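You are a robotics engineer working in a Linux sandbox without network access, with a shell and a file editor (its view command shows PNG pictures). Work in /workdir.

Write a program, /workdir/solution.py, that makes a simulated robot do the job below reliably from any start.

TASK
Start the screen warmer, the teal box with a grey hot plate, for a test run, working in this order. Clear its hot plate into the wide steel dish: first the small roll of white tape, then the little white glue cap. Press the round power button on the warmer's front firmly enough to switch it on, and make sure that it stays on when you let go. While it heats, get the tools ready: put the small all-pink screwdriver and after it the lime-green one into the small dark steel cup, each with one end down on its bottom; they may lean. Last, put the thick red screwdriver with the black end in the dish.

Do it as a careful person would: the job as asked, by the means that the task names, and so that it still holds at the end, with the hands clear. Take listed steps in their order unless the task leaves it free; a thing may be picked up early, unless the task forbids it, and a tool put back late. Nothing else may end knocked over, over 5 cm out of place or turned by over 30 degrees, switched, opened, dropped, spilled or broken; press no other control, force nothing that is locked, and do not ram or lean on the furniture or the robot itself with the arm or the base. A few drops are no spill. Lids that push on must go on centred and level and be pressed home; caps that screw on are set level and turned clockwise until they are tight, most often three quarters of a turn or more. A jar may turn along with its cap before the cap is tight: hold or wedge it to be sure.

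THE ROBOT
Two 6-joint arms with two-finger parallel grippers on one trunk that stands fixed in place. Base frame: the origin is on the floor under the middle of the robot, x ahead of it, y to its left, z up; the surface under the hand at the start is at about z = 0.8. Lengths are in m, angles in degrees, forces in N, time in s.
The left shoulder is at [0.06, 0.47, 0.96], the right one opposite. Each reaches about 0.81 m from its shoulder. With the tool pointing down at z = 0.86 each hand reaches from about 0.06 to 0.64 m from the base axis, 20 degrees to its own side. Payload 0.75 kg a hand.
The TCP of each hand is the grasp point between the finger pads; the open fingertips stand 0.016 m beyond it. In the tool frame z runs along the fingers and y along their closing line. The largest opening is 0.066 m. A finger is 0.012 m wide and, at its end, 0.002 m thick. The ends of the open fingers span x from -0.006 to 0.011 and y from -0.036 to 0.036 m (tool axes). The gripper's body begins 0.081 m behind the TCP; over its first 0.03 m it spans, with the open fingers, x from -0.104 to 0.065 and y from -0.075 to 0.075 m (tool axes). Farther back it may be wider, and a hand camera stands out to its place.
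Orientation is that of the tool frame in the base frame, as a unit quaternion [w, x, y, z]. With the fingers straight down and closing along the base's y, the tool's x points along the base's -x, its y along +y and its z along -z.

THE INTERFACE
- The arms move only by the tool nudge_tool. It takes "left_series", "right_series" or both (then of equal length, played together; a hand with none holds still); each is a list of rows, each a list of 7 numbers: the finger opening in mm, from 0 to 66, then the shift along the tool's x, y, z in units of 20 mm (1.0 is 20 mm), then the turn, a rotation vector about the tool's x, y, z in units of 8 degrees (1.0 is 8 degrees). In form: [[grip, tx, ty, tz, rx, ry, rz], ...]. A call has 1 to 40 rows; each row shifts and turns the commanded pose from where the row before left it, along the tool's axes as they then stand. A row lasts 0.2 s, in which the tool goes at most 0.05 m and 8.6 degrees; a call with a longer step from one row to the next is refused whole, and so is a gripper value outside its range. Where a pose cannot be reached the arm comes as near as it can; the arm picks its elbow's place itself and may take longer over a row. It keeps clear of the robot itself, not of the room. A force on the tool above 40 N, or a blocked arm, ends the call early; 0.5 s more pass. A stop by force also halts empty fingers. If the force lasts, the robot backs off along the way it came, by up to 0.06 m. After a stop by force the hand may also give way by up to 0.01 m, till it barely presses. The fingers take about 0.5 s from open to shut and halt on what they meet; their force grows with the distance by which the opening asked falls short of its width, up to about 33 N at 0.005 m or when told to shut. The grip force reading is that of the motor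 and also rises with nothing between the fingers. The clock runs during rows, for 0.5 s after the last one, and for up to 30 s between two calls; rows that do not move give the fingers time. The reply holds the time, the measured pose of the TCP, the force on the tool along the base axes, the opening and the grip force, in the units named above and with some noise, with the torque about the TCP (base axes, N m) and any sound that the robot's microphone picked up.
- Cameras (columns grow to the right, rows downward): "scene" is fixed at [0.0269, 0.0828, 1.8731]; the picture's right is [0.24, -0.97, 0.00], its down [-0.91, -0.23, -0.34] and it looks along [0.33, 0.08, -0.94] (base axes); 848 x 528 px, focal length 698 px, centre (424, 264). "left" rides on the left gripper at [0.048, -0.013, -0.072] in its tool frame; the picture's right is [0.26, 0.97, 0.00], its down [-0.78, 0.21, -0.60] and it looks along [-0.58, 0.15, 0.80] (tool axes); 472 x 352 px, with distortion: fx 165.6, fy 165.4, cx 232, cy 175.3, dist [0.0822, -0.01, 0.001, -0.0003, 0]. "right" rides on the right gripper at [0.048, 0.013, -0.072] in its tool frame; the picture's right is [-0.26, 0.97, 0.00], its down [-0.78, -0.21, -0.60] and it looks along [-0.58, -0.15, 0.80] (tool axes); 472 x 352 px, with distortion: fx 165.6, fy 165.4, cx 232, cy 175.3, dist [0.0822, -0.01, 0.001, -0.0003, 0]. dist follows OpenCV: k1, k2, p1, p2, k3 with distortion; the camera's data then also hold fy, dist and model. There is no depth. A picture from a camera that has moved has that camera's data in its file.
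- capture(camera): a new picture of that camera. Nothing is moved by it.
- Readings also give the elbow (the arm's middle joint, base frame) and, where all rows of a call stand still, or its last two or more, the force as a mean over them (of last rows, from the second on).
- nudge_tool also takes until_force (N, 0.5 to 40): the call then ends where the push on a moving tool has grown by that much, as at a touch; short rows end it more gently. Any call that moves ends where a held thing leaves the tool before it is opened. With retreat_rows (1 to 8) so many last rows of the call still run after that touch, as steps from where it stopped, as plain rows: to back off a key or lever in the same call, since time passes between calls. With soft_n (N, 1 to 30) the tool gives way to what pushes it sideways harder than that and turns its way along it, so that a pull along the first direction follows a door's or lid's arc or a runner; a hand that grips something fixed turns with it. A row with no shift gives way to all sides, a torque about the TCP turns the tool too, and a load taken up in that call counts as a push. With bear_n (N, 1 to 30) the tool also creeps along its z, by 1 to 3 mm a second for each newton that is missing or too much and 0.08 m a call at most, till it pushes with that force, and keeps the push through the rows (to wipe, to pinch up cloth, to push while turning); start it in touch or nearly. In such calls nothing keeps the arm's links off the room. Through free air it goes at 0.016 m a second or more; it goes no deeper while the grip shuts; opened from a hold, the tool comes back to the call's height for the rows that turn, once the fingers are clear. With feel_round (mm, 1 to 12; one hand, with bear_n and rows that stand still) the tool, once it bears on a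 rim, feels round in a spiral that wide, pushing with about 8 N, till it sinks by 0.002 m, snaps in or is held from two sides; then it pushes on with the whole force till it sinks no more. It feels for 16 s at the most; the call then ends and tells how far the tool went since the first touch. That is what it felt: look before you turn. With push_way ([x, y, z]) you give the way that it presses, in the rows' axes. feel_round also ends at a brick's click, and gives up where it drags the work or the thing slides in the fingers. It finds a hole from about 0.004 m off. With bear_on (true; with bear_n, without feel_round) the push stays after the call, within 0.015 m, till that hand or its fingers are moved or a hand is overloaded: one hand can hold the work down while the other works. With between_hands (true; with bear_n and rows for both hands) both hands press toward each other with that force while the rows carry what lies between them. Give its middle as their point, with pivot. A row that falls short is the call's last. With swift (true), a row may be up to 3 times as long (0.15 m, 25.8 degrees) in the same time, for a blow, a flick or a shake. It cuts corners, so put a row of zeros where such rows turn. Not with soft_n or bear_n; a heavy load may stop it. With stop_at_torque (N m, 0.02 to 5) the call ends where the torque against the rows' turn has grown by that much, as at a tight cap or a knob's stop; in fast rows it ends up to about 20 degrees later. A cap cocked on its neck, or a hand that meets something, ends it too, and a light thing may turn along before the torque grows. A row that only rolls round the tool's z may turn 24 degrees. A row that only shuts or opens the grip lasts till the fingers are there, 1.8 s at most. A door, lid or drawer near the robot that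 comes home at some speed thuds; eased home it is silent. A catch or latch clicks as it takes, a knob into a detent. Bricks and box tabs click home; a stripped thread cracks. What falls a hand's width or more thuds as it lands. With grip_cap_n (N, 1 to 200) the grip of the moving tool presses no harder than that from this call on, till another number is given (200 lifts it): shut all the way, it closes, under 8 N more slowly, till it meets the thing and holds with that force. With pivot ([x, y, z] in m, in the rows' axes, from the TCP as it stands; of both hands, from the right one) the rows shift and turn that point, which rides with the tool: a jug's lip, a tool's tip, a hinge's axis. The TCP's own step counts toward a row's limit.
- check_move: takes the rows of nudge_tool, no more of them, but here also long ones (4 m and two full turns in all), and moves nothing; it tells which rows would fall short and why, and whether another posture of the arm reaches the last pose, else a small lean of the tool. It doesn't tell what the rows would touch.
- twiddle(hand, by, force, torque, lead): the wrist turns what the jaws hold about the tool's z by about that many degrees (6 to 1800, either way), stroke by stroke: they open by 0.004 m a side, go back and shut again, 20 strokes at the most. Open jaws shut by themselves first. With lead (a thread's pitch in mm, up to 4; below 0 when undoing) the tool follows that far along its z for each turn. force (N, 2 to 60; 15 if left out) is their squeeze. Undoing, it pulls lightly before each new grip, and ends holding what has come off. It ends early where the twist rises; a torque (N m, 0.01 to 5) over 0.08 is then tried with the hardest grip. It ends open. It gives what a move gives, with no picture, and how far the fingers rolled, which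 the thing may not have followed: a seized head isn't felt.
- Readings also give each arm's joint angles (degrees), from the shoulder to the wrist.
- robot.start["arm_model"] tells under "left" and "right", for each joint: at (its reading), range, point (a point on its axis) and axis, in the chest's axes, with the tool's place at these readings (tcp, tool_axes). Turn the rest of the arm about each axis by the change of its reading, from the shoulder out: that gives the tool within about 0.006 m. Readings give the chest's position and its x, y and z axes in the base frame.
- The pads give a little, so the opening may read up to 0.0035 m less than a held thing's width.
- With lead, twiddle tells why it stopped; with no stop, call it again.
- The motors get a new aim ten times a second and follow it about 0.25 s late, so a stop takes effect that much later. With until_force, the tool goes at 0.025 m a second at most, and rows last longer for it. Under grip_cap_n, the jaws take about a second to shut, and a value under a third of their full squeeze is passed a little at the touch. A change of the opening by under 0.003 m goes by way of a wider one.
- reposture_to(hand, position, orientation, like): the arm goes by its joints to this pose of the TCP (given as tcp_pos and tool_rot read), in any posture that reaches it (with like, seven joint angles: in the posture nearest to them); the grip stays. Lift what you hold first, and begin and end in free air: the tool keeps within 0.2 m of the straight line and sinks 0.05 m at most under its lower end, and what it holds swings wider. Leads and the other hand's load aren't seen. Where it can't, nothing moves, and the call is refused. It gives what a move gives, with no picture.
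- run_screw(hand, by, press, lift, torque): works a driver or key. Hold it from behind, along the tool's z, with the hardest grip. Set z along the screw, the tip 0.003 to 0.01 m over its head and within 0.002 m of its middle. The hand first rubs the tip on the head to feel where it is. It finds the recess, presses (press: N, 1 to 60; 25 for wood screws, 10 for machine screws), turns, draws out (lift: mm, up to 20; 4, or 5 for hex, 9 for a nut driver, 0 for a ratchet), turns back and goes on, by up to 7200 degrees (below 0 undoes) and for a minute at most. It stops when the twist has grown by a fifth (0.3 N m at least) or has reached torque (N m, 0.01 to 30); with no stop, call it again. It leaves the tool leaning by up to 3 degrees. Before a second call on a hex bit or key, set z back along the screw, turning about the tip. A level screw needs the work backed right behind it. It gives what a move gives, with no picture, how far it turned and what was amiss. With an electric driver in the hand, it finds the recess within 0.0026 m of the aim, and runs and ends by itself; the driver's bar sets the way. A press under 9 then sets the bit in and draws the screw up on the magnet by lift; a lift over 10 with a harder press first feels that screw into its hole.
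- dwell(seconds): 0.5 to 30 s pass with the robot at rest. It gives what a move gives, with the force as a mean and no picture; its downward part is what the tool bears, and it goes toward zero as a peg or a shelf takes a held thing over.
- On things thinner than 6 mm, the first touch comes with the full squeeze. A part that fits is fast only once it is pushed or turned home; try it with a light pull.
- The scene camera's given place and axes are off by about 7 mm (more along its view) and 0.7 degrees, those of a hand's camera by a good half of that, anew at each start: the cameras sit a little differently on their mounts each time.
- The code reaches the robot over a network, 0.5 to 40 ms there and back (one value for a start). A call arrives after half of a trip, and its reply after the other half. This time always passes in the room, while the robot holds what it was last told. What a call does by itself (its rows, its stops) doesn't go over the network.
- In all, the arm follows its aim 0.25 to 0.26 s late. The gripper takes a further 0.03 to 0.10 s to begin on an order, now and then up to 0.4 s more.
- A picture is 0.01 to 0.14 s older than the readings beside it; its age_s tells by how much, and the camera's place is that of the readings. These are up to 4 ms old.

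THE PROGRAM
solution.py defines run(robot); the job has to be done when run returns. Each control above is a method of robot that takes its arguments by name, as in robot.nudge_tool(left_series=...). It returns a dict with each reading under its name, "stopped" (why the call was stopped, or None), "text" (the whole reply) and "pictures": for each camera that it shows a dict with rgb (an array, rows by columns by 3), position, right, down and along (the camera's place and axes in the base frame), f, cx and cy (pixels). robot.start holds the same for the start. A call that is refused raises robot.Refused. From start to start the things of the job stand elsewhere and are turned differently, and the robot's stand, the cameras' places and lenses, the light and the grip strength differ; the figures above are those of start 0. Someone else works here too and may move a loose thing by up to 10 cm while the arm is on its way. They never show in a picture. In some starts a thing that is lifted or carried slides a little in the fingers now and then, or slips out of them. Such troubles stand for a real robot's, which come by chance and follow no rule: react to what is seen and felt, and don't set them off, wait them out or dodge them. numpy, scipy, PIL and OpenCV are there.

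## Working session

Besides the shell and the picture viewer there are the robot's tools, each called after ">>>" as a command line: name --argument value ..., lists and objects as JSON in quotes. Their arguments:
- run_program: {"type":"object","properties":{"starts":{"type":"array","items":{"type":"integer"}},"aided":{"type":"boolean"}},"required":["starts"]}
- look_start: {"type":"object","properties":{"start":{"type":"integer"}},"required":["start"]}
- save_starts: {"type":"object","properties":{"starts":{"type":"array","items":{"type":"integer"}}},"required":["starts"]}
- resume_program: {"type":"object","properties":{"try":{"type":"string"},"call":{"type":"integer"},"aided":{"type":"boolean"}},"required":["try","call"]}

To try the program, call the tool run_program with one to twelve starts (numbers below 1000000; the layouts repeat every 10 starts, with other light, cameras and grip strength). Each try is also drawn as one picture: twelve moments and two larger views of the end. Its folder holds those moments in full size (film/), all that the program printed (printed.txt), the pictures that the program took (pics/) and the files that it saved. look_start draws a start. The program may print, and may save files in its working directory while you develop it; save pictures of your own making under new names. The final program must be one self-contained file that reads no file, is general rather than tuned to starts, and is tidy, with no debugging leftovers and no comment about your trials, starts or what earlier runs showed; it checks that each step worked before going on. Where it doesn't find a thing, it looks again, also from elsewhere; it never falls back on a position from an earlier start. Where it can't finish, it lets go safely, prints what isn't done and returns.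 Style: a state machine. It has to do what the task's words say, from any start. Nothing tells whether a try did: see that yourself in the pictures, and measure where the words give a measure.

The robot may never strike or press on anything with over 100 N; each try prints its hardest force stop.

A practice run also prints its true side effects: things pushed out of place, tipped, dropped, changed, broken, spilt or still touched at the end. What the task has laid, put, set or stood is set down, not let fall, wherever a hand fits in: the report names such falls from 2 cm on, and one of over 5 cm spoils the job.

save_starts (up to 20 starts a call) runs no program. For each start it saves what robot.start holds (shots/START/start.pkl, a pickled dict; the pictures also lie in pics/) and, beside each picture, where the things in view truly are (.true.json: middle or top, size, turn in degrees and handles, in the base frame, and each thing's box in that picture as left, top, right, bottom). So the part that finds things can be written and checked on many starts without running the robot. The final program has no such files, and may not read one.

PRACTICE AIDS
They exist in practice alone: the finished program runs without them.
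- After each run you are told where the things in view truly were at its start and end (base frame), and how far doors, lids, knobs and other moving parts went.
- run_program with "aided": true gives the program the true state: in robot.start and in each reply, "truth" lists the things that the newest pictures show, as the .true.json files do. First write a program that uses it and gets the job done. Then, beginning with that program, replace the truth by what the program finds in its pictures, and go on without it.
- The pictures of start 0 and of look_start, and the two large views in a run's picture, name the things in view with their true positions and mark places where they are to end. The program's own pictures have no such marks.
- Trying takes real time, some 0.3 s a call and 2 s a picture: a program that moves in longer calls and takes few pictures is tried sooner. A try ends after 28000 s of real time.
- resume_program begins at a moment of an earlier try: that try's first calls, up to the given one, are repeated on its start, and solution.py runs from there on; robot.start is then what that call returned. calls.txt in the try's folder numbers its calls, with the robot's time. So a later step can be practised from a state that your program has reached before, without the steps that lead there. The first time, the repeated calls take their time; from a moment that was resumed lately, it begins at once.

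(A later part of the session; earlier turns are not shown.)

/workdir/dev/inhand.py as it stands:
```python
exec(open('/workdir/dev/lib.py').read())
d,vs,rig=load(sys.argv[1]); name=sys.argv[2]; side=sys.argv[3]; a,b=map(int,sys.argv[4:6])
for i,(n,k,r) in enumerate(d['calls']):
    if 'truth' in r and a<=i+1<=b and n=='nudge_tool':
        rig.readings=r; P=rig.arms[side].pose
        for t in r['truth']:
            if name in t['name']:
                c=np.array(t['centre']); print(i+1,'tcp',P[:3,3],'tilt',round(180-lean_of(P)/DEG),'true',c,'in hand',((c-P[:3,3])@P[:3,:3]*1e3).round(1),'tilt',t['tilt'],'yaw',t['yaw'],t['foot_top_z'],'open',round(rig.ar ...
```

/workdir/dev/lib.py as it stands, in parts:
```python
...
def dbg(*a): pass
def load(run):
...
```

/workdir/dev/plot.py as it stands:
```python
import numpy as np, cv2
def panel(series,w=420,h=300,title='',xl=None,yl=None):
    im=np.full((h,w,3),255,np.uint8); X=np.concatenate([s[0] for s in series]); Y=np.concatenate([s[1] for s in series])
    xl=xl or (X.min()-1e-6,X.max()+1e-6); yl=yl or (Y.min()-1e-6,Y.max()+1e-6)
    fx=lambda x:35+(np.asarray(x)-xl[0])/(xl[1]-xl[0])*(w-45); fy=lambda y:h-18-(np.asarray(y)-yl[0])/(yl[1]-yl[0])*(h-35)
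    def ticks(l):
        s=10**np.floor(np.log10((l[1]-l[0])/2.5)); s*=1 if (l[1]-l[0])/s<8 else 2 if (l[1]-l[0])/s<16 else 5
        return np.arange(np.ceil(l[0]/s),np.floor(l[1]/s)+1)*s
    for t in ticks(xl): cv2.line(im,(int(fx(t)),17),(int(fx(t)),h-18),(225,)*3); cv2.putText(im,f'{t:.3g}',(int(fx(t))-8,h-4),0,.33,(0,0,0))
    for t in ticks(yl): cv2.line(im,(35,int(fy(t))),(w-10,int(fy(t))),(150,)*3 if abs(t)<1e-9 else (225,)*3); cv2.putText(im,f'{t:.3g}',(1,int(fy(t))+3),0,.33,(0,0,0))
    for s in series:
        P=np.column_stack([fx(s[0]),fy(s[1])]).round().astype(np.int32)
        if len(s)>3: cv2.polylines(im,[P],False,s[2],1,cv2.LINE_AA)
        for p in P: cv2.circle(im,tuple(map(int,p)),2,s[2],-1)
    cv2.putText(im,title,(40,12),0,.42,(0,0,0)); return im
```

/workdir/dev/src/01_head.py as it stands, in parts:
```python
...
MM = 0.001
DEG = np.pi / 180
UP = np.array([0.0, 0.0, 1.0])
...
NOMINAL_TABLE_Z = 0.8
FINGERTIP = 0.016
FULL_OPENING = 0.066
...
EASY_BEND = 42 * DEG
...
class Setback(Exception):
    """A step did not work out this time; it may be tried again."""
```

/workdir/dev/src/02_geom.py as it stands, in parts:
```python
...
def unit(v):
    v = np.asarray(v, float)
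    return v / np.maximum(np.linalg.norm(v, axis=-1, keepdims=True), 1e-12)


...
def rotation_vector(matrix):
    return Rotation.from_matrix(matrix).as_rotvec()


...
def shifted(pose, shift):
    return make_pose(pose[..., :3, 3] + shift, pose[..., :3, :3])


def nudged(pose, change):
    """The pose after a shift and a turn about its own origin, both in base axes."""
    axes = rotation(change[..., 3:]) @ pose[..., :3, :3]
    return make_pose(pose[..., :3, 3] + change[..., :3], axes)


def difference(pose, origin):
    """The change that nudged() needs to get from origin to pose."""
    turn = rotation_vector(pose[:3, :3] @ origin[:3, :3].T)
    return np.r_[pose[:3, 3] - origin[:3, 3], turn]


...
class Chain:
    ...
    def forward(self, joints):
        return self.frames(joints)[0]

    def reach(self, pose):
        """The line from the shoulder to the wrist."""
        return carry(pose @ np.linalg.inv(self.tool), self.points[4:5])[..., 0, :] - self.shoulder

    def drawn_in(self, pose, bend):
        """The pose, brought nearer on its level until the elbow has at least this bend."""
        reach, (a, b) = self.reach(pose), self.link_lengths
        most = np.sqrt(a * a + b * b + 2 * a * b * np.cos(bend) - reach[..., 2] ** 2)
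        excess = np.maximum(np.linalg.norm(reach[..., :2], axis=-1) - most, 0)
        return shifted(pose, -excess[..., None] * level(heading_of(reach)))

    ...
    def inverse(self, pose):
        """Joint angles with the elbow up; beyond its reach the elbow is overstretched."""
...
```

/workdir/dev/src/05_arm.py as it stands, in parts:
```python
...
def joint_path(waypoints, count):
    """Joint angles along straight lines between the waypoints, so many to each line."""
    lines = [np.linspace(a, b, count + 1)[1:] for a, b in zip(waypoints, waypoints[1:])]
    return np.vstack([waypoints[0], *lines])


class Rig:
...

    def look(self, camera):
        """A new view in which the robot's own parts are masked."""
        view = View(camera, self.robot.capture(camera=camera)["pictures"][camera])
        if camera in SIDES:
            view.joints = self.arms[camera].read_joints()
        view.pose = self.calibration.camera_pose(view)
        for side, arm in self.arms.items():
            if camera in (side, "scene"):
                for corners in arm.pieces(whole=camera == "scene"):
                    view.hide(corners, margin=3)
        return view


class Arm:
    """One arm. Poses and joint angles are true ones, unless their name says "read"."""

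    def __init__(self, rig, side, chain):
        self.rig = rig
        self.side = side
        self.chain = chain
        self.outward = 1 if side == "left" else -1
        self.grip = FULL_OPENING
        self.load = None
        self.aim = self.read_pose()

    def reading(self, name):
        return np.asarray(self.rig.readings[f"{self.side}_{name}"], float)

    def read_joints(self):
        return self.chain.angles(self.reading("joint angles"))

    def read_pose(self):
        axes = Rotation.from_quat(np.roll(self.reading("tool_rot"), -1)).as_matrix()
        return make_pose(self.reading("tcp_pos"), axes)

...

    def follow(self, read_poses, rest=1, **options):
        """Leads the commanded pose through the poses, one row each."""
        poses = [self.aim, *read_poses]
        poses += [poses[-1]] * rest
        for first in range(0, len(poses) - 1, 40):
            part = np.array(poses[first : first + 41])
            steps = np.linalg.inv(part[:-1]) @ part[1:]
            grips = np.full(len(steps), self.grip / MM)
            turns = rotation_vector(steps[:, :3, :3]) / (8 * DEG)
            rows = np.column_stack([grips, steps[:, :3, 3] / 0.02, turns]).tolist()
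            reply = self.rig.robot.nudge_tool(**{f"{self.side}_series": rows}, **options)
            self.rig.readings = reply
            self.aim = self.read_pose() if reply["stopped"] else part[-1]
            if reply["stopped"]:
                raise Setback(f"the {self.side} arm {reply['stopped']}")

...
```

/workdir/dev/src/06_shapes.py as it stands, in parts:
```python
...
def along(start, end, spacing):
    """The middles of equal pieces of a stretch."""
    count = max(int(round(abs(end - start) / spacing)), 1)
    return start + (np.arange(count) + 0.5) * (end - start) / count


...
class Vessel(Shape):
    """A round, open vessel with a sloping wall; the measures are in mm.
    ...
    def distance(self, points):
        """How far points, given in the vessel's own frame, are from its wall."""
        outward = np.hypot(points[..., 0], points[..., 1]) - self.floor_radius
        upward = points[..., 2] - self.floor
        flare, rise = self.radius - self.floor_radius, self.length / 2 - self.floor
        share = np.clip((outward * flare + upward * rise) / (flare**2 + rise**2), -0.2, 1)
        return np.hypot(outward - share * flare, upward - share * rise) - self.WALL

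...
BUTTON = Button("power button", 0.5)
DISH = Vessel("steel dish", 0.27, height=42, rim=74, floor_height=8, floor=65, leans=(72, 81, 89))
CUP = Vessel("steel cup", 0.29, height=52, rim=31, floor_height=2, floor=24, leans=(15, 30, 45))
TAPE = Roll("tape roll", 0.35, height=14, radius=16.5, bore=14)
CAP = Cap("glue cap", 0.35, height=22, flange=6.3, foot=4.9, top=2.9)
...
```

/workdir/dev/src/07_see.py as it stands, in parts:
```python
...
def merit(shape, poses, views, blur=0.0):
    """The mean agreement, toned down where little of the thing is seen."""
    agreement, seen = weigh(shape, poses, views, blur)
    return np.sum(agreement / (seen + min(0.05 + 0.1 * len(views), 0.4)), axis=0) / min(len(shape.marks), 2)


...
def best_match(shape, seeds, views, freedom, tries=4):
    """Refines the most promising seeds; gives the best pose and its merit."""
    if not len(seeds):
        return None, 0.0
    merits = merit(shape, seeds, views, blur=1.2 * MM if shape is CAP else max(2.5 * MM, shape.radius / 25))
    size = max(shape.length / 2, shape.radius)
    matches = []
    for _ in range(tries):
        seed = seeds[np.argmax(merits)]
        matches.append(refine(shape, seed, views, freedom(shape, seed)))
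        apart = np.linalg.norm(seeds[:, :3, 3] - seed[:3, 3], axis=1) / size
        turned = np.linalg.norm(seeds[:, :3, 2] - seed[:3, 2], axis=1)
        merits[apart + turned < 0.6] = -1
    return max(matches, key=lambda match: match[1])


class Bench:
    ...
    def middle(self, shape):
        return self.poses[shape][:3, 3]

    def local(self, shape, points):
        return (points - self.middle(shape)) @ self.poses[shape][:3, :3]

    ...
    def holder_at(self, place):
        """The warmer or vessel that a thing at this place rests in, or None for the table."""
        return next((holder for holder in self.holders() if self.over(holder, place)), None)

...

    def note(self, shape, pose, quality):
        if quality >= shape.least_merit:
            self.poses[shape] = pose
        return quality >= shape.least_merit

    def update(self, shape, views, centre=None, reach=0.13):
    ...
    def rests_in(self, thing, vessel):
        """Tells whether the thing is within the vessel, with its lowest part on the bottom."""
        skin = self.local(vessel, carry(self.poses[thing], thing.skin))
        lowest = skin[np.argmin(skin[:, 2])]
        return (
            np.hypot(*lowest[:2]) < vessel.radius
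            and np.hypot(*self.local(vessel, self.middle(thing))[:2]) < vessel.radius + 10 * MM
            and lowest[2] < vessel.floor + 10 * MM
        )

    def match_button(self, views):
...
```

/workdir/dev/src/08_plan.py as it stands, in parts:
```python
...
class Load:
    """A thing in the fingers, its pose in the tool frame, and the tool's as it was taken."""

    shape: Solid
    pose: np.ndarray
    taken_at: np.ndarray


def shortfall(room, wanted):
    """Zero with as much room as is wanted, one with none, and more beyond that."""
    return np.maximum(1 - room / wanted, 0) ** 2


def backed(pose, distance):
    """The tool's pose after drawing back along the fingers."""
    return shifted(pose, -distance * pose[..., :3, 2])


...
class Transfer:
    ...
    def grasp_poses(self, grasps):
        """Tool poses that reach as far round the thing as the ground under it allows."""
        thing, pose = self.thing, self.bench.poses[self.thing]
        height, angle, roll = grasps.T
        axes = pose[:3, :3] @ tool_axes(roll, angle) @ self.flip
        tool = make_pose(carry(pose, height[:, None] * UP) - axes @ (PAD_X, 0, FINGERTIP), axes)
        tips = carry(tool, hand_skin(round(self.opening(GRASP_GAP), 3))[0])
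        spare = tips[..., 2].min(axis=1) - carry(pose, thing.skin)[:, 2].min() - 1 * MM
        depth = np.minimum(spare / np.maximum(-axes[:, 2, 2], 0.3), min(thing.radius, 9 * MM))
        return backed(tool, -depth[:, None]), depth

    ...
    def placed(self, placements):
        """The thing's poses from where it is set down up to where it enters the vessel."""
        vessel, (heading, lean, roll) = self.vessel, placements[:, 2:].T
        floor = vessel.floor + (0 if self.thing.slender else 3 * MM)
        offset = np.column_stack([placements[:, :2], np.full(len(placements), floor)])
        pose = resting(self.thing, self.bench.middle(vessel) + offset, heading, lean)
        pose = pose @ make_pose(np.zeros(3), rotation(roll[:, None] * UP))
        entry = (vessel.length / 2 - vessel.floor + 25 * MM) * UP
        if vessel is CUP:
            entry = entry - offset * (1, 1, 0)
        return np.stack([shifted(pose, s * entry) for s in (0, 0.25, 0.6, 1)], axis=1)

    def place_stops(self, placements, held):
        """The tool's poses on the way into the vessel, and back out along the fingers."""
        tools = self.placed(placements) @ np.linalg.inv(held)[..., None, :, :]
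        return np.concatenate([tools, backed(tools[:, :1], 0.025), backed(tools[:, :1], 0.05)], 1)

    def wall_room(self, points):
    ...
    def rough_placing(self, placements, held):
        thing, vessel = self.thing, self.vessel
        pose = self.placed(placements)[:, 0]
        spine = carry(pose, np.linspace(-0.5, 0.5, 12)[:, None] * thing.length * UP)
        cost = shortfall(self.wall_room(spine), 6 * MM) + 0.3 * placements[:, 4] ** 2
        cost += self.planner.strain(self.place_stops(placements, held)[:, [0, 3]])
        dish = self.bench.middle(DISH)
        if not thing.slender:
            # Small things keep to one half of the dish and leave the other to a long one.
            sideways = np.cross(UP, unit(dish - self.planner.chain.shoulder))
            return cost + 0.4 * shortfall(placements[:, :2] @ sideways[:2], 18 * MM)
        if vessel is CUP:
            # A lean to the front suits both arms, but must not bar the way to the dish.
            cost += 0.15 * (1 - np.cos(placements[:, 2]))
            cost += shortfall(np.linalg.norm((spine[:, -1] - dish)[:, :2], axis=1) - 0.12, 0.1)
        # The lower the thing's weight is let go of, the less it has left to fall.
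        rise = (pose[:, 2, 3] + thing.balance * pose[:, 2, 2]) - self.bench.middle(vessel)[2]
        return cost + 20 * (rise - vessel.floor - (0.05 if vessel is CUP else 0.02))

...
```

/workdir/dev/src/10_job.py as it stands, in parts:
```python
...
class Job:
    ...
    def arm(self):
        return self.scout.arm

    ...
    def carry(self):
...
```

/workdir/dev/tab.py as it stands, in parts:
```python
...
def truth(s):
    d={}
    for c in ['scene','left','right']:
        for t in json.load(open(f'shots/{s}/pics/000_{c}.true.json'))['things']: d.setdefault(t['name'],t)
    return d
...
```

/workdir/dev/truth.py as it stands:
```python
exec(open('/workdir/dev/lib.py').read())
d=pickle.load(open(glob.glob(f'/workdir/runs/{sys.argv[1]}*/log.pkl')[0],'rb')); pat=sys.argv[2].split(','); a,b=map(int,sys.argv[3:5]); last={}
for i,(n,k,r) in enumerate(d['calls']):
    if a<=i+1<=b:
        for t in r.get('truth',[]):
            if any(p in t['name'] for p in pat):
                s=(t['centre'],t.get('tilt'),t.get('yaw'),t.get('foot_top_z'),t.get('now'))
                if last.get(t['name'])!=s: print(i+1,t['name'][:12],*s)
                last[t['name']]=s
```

View /workdir/view/cap.png

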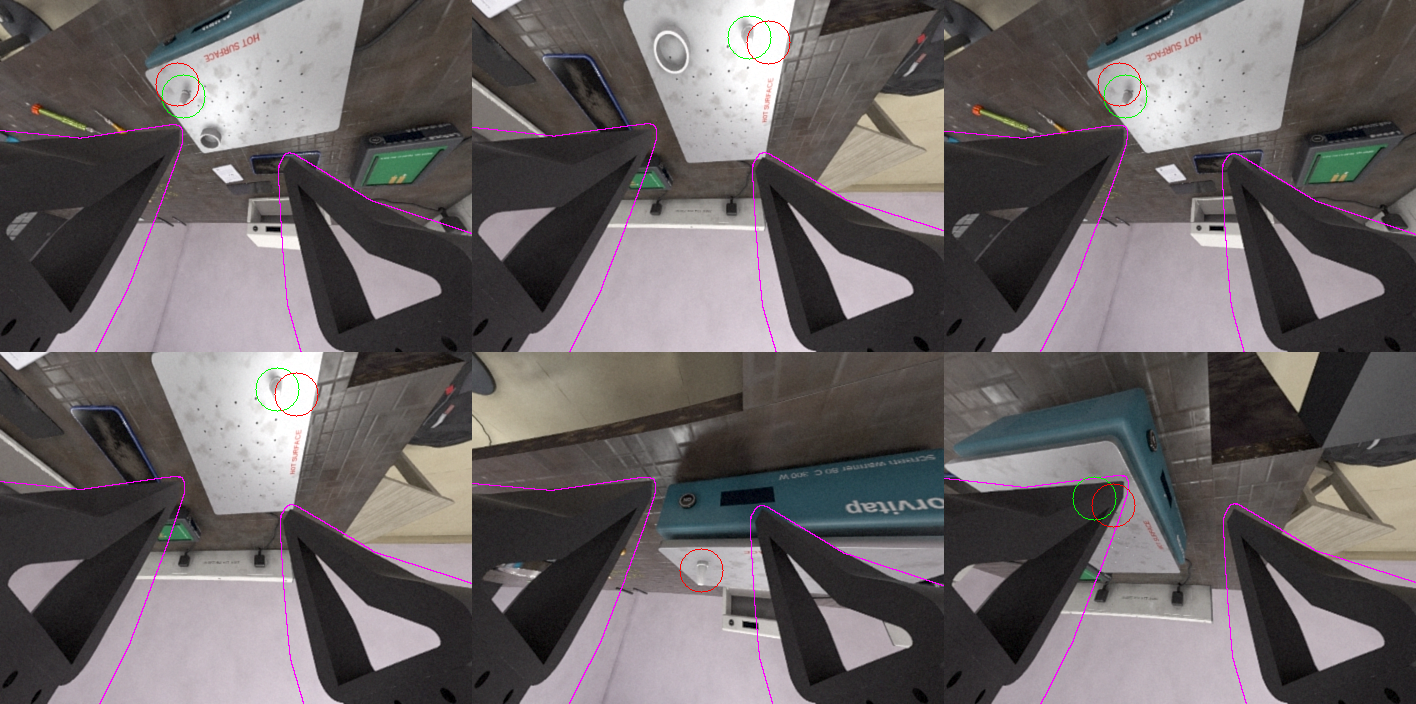

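```bash
cd /workdir
python3 - <<'EOF'
import re
p='/workdir/dev/src/05_arm.py'; s=open(p).read()
a=s.index('    def follow(self, read_poses')
s=s[:a]+'''    def play(self, joints):
        """The least and the most by which the joints can trail their commands while at rest."""
        lever = np.linalg.norm(self.chain.reach(self.chain.forward(joints))[:2])
        return -self.PLAY - lever * self.PLAY_PER_LEVER, self.PLAY

    def command(self, path, lags, rest=1, **options):
        """Leads the joints along the path, with commands that are ahead of it by the lags."""
        aim = self.chain.inverse(self.aim)
        commands = aim + (path - self.chain.inverse(self.pose)) + (np.array(lags) - self.lag)
        poses = [self.aim]
        for last, joints in zip([aim, *commands], commands):
            rows = self.rows_needed(difference(self.chain.forward(joints), poses[-1]), 0.23)
            poses += list(self.chain.forward(joint_path([last, joints], int(rows) + 1)[1:]))
        poses += [poses[-1]] * rest
        for first in range(0, len(poses) - 1, 40):
            part = np.array(poses[first : first + 41])
            steps = np.linalg.inv(part[:-1]) @ part[1:]
            grips = np.full(len(steps), self.grip / MM)
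            turns = rotation_vector(steps[:, :3, :3]) / (8 * DEG)
            rows = np.column_stack([grips, steps[:, :3, 3] / 0.02, turns]).tolist()
            reply = self.rig.robot.nudge_tool(**{f"{self.side}_series": rows}, **options)
            self.rig.readings = reply
            if reply["stopped"]:
                self.aim, self.lag = self.read_pose(), np.zeros(6)
                raise Setback(f"the {self.side} arm {reply['stopped']}")
            self.aim, self.lag = part[-1], lags[-1]

    def follow(self, path):
        """Moves through these sets of joint angles, taking up a joint's play where it turns."""
        lags = [self.lag]
        for last, joints in zip([self.chain.inverse(self.pose), *path], path):
            lags.append(np.clip(lags[-1] + 20 * (joints - last), *self.play(joints)))
        self.command(path, lags[1:])

    def set_grip(self, opening, **options):
        """Opens or shuts the fingers, with the joints eased so that they don't creep."""
        self.grip = float(np.clip(opening, 0, FULL_OPENING))
        joints = self.chain.inverse(self.pose)
        self.command(joints[None], [np.mean(self.play(joints), axis=0)], rest=3, **options)

    @staticmethod
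    def pace(rows):
        """The shares of a move at which its rows end, so that it starts and ends gently."""
        count = max(int(np.ceil(rows)), 1)
        steps = np.r_[0.3, 0.65, np.ones(count - 1), 0.65, 0.3] if count > 2 else np.ones(count)
        return np.cumsum(steps) / steps.sum()

    @staticmethod
    def rows_needed(change, speed):
        distance, angle = np.linalg.norm(np.reshape(change, (2, 3)), axis=1)
        return max(distance / speed, angle / (min(200 * speed / 1.15, 40) * DEG + 0)) / ROW_TIME

    def swing(self, waypoints, speed=0.2):
        """Moves through these sets of joint angles, turning all joints evenly between."""
        path = joint_path([self.chain.inverse(self.pose), *waypoints], 30)
        poses = self.chain.forward(path)
        rows = [self.rows_needed(difference(b, a), speed) for a, b in zip(poses, poses[1:])]
        rows = np.maximum(rows, np.abs(np.diff(path, axis=0))[:, :3].max(axis=1) / (5 * DEG))
        rows = np.cumsum([0.0, *rows])
        ends = self.pace(rows[-1]) * rows[-1]
        self.follow(np.transpose([np.interp(ends, rows, angles) for angles in path.T]))

    def slide(self, change, speed=0.05):
        """Shifts and turns the hand evenly, the TCP in a straight line."""
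        shares = self.pace(self.rows_needed(change, speed))
        self.follow(self.chain.inverse(nudged(self.pose, shares[:, None] * change)))

    def shift(self, way, speed=0.05):
        self.slide(np.r_[way, 0, 0, 0], speed)

    def rise(self, height):
        """Lifts the hand without stretching the arm any further."""
        pose, bend = self.pose, min(self.chain.bend(self.joints), EASY_BEND)
        self.slide(difference(self.chain.drawn_in(shifted(pose, height * UP), bend), pose))

    def steer(self, pose, speed=0.05, tries=3):
        """Moves straight to the pose and corrects what it misses; gives the distance left.

        The corrections are short, so the soft joints press only lightly on what is in the way.
        """
        for most in [np.inf] + [5 * MM] * (tries - 1):
            error = difference(pose, self.pose)
            distance, angle = np.linalg.norm(error.reshape(2, 3), axis=1)
            if distance < 2 * MM and angle < 1.2 * DEG:
                break
            self.slide(error * min(1, most / max(distance, MM)), speed)
            dbg('  step', difference(pose, self.pose)[:3] / MM, self.reading('force'))
        return np.linalg.norm(difference(pose, self.pose)[:3])


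'''
s=s.replace("angle / (min(200 * speed / 1.15, 40) * DEG + 0)) / ROW_TIME","angle / min(speed / 0.3 + 8 * DEG, 40 * DEG)) / ROW_TIME").replace("angle / min(speed / 0.3 + 8 * DEG, 40 * DEG))","angle / min(speed / 0.33, 40 * DEG))")
s=s.replace('''    """One arm. Poses and joint angles are true ones, unless their name says "read"."""

''','''    """One arm. Poses and joint angles are true ones, unless their name says "read".

    Friction lets each joint trail its command within some play; the shoulder's grows with
    the lever that the arm's weight has. The lag is how far each is reckoned to trail now.
    """

    PLAY = np.array([0.08, 0.3, 0.37, 0.07, 0.15, 0.17]) * DEG
    PLAY_PER_LEVER = np.array([0, 3.0, 0, 0, 0, 0]) * DEG

''')
s=s.replace('''        self.aim = self.read_pose()

    def reading''','''        self.aim = self.read_pose()
        self.lag = np.zeros(6)

    def reading''')
s=s.replace('''    def look(self, camera):''','''    def pause(self, seconds):
        self.readings = self.robot.dwell(seconds=seconds)

    def look(self, camera):''')
open(p,'w').write(s)

p='/workdir/dev/src/01_head.py'; s=open(p).read()
s=s.replace("FINGERTIP = 0.016","ROW_TIME = 0.2\nFINGERTIP = 0.016")
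open(p,'w').write(s)

p='/workdir/dev/src/06_shapes.py'; s=open(p).read()
s=s.replace('DISH = Vessel("steel dish", 0.27, height=42, rim=74, floor_height=8, floor=65, leans=(72, 81, 89))','DISH = Vessel("steel dish", 0.3, height=42, rim=75.5, floor_height=14, floor=63, leans=(72, 80, 88))')
s=s.replace('CUP = Vessel("steel cup", 0.29, height=52, rim=31, floor_height=2, floor=24, leans=(15, 30, 45))','CUP = Vessel("steel cup", 0.29, height=52, rim=32.5, floor_height=4, floor=24.5, leans=(15, 30, 45))')
s=s.replace("flare, rise = self.radius - self.floor_radius, self.length / 2 - self.floor","flare, rise = self.radius - self.WALL - self.floor_radius, self.length / 2 - self.floor")
open(p,'w').write(s)
EOF
grep -n "rows_needed" -A3 dev/src/05_arm.py | head -30; python3 - <<'EOF'
import pickle
d=pickle.load(open('/workdir/runs/008_start1/log.pkl','rb'))
print(d['start']['arm_model']['left']['range'])
EOF
```

```text
118:            rows = self.rows_needed(difference(self.chain.forward(joints), poses[-1]), 0.23)
119-            poses += list(self.chain.forward(joint_path([last, joints], int(rows) + 1)[1:]))
120-        poses += [poses[-1]] * rest
121-        for first in range(0, len(poses) - 1, 40):
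--
155:    def rows_needed(change, speed):
156-        distance, angle = np.linalg.norm(np.reshape(change, (2, 3)), axis=1)
157-        return max(distance / speed, angle / min(speed / 0.33, 40 * DEG)) / ROW_TIME
158-
--
163:        rows = [self.rows_needed(difference(b, a), speed) for a, b in zip(poses, poses[1:])]
164-        rows = np.maximum(rows, np.abs(np.diff(path, axis=0))[:, :3].max(axis=1) / (5 * DEG))
165-        rows = np.cumsum([0.0, *rows])
166-        ends = self.pace(rows[-1]) * rows[-1]
--
171:        shares = self.pace(self.rows_needed(change, speed))
172-        self.follow(self.chain.inverse(nudged(self.pose, shares[:, None] * change)))
173-
174-    def shift(self, way, speed=0.05):
[[-175.0, 175.0], [-104.0, 70.0], [0.0, 0.0], [2.0, 178.0], [-175.0, 175.0], [-105.0, 126.0], [-175.0, 175.0]]
```

```bash
cd /workdir; python3 - <<'EOF'
p='/workdir/dev/src/05_arm.py'; s=open(p).read()
a=s.index('    def command(self'); b=s.index('    @staticmethod\n    def pace')
s=s[:a]+'''    def send(self, aims, **options):
        """Leads the commanded pose through these poses, one row each."""
        for first in range(0, len(aims), 40):
            poses = np.array([self.aim, *aims[first : first + 40]])
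            steps = np.linalg.inv(poses[:-1]) @ poses[1:]
            grips = np.full(len(steps), self.grip / MM)
            turns = rotation_vector(steps[:, :3, :3]) / (8 * DEG)
            rows = np.column_stack([grips, steps[:, :3, 3] / 0.02, turns]).tolist()
            reply = self.rig.robot.nudge_tool(**{f"{self.side}_series": rows}, **options)
            self.rig.readings = reply
            if reply["stopped"]:
                self.aim, self.lag = self.read_pose(), np.zeros(6)
                raise Setback(f"the {self.side} arm {reply['stopped']}")
            self.aim = poses[-1]

    def lead(self, path, lags):
        """Moves the joints along the path, with commands that are ahead of it by the lags."""
        aim = self.chain.inverse(self.aim)
        commands = aim + (path - self.chain.inverse(self.pose)) + (np.array(lags) - self.lag)
        aims = []
        for ends in zip([aim, *commands], commands):
            rows = self.rows_needed(difference(*self.chain.forward(np.array(ends))), 0.23)
            aims += list(self.chain.forward(joint_path(ends, int(rows) + 1)[1:]))
        self.send(aims + aims[-1:])
        self.lag = lags[-1]

    def follow(self, path):
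        """Moves through these sets of joint angles, taking up a joint's play where it turns."""
        lags = [self.lag]
        for last, joints in zip([self.chain.inverse(self.pose), *path], path):
            lags.append(np.clip(lags[-1] + 20 * (joints - last), *self.play(joints)))
        self.lead(path, lags[1:])

    def set_grip(self, opening, **options):
        """Opens or shuts the fingers, with the joints eased so that they don't creep."""
        joints = self.chain.inverse(self.pose)
        self.lead(joints[None], [np.mean(self.play(joints), axis=0)])
        self.grip = float(np.clip(opening, 0, FULL_OPENING))
        self.send([self.aim] * 3, **options)

'''+s[b:]
open(p,'w').write(s)

p='/workdir/dev/src/07_see.py'; s=open(p).read()
s=s.replace('''    def note(self, shape, pose, quality):
        if quality >= shape.least_merit:
            self.poses[shape] = pose
        return quality >= shape.least_merit
''','''    def contents(self, holder):
        things = [shape for shape in self.poses if isinstance(shape, Solid)]
        return [thing for thing in things if self.holder_at(self.middle(thing)) is holder]

    def note(self, shape, pose, quality):
        """Takes the pose over if it is good enough; a vessel takes its contents along."""
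        if quality < shape.least_merit:
            return False
        for thing in self.contents(shape):
            shift = (pose[:3, 3] - self.middle(shape)) * (1, 1, 0)
            self.poses[thing] = shifted(self.poses[thing], shift)
        self.poses[shape] = pose
        return True
''')
s=s.replace('''        lowest = skin[np.argmin(skin[:, 2])]
        return (
            np.hypot(*lowest[:2]) < vessel.radius
            and np.hypot(*self.local(vessel, self.middle(thing))[:2]) < vessel.radius + 10 * MM
            and lowest[2] < vessel.floor + 10 * MM
        )
''','''        lowest = skin[np.argmin(skin[:, 2])]
        outward = np.hypot(*np.transpose([lowest, self.local(vessel, self.middle(thing))])[:2])
        return outward.max() < vessel.radius and lowest[2] < vessel.floor + 10 * MM
''')
s=s.replace('''    return np.sum(agreement / (seen + min(0.05 + 0.1 * len(views), 0.4)), axis=0) / min(len(shape.marks), 2)''','''    doubt = min(0.05 + 0.1 * len(views), 0.4)
    return np.sum(agreement / (seen + doubt), axis=0) / min(len(shape.marks), 2)''')
s=s.replace('''    merits = merit(shape, seeds, views, blur=1.2 * MM if shape is CAP else max(2.5 * MM, shape.radius / 25))
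''','''    blur = 1.2 * MM if shape is CAP else max(2.5 * MM, shape.radius / 25)
    merits = merit(shape, seeds, views, blur)
''')
open(p,'w').write(s)

p='/workdir/dev/src/08_plan.py'; s=open(p).read()
s=s.replace('''    taken_at: np.ndarray
''','''    taken_at: np.ndarray
    setbacks: int = 0
''')
s=s.replace("carry(pose, thing.skin)[:, 2].min() - 1 * MM","carry(pose, thing.skin)[:, 2].min() - 2 * MM")
s=s.replace('''        """The tool's poses on the way into the vessel, and back out along the fingers."""
        tools = self.placed(placements) @ np.linalg.inv(held)[..., None, :, :]
        return np.concatenate([tools, backed(tools[:, :1], 0.025), backed(tools[:, :1], 0.05)], 1)
''','''        """The tool's poses from where it lets go up to the vessel's mouth, then two on its way out.

        The fingers leave the cup along their own line, lest they lift what stands in it.
        """
        tools = self.placed(placements) @ np.linalg.inv(held)[..., None, :, :]
        way_out = unit(UP * (1.0 if self.vessel is DISH else 0.15) - tools[:, :1, :3, 2])
        return np.hstack([tools, *(shifted(tools[:, :1], d * way_out) for d in (0.025, 0.05))])
''')
s=s.replace("floor = vessel.floor + (0 if self.thing.slender else 3 * MM)","floor = vessel.floor + 2 * MM")
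s=s.replace("return cost + 0.4 * shortfall(placements[:, :2] @ sideways[:2], 18 * MM)","return cost + 1.5 * shortfall(placements[:, :2] @ sideways[:2], thing.radius + 0.025)")
s=s.replace('''        # The lower the thing's weight''','''        else:
            cost += np.sum((pose[:, :2, 3] - dish[:2]) ** 2, axis=1) / 0.04**2
        # The lower the thing's weight''')
open(p,'w').write(s)
EOF
python3 dev/tplan.py 0 1 2 3 2>&1 | cut -c1-260
```

```text
start 0 [0.31  0.096 0.826]
tape roll [1.88 2.41] 6.3s   grasp s 10 ang 44 depth [5.6] tilt 44 zhead 133 xhead 133 yslope 0 m 26 room [10.]   place [  4.  12. -40.   0.   0.] tilt 44 zhead -40 xhead -40 yslope 0 m 10 room [ 4. 16. 31. 47. 21. 36.] m 10   wall 31 others 100
glue cap [1.1  1.92] 7.0s   grasp s 15 ang 40 depth [6.3] tilt 40 zhead -94 xhead -94 yslope 0 m 29 room [15.]   place [-16.  32. -57.   0.   0.] tilt 40 zhead -57 xhead -57 yslope -0 m 12 room [ 5. 12. 27. 47. 19. 32.] m 12   wall 19 others 6
pink screwdriver [0.38 0.38] 6.6s   grasp s 76 ang 89 depth [5.5] tilt 0 zhead -71 xhead -97 yslope 0 m 21 room [11.]   place [-17.  -3.  11.  36.  -0.] tilt 53 zhead 11 xhead -169 yslope 0 m 16 room [ 9. 28. 54. 95. 29. 46.] m 14   wall 6 others 100
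lime-green screwdriver [0.53 0.63] 10.4s   grasp s 79 ang 71 depth [6.8] tilt 15 zhead 36 xhead -144 yslope 0 m 15 room [12.]   place [-12. -12. -18.  20.   0.] tilt 51 zhead -18 xhead -18 yslope 0 m 13 room [10. 16. 22. 42. 27. 50.] m 13   wall 5 others 5
red screwdriver [0.66 0.67] 11.9s   grasp s 76 ang 65 depth [6.] tilt 24 zhead -14 xhead 166 yslope 0 m 10 room [13.]   place [-46.  31. 125. 112.  -9.] tilt 48 zhead -44 xhead 119 yslope -9 m 7 room [ 9. 21. 39. 59. 28. 48.] m 7   wall 6 others 9
start 1 [0.426 0.064 0.826]
pink screwdriver [0.51 0.51] 8.2s   grasp s 77 ang 89 depth [5.5] tilt 0 zhead -110 xhead -97 yslope -0 m 21 room [11.]   place [ -5. -16.  77.  36.   2.] tilt 53 zhead 80 xhead -103 yslope -1 m 9 room [10. 29. 55. 95. 30. 47.] m 9   wall 6 others 91
lime-green screwdriver [0.79 0.82] 10.6s   grasp s 77 ang 51 depth [6.7] tilt 36 zhead 36 xhead -144 yslope 0 m 18 room [9.]   place [  7. -15.  51.  15. -11.] tilt 36 zhead 37 xhead 43 yslope -3 m 14 room [12. 17. 25. 43. 28. 49.] m 12   wall 6 others 6
red screwdriver [1.42 1.53] 13.0s   grasp s 69 ang 88 depth [6.3] tilt 1 zhead 40 xhead 166 yslope -1 m 17 room [8.]   place [ -41.  -37. -159.  113.   49.] tilt 54 zhead -48 xhead -157 yslope 44 m 7 room [ 7. 18. 20. 26.  8. 10.] m 7   wall 6 others 13
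start 2 [0.414 0.087 0.826]
pink screwdriver [0.48 0.49] 8.6s   grasp s 79 ang 89 depth [5.5] tilt 0 zhead -82 xhead 83 yslope -0 m 20 room [11.]   place [ -4. -16.  70.  36.   8.] tilt 54 zhead 80 xhead 71 yslope 5 m 9 room [ 9. 28. 54. 96. 27. 44.] m 9   wall 6 others 76
lime-green screwdriver [0.66 0.75] 11.6s   grasp s 83 ang 60 depth [7.] tilt 27 zhead 36 xhead -144 yslope -0 m 17 room [12.]   place [-14.   9. -96.  20.  -8.] tilt 40 zhead -107 xhead -101 yslope -3 m 19 room [15. 28. 52. 83. 25. 33.] m 19   wall 5 others 7
red screwdriver [1.48 1.16] 12.5s   grasp s 72 ang 82 depth [5.8] tilt 7 zhead -20 xhead -14 yslope -1 m 19 room [8.]   place [ -51.  -23. -175.  115.   45.] tilt 55 zhead -54 xhead 12 yslope -40 m 7 room [ 8. 21. 36. 54. 27. 46.] m 7   wall 6 others 14
start 3 [0.374 0.125 0.826]
pink screwdriver [0.44 0.4 ] 8.5s   grasp s 81 ang 89 depth [5.6] tilt 0 zhead 95 xhead -97 yslope -0 m 21 room [11.]   place [-15.  -7.  16.  35.  13.] tilt 55 zhead 32 xhead -164 yslope -8 m 11 room [13. 31. 64. 93. 29. 46.] m 11   wall 6 others 65
lime-green screwdriver [0.45 0.47] 10.9s   grasp s 77 ang 52 depth [6.7] tilt 35 zhead 36 xhead -144 yslope 0 m 18 room [9.]   place [-16.   5.  41.  22.  -4.] tilt 30 zhead 34 xhead 38 yslope -2 m 22 room [ 9. 14. 19. 40. 25. 46.] m 22   wall 6 others 6
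red screwdriver [1.54 1.38] 12.4s   grasp s 74 ang 83 depth [4.7] tilt 8 zhead -51 xhead -13 yslope -5 m 18 room [8.]   place [ -53.  -19. -179.  115.   45.] tilt 55 zhead -58 xhead 8 yslope -40 m 8 room [ 7. 20. 38. 56. 26. 45.] m 8   wall 5 others 14
```

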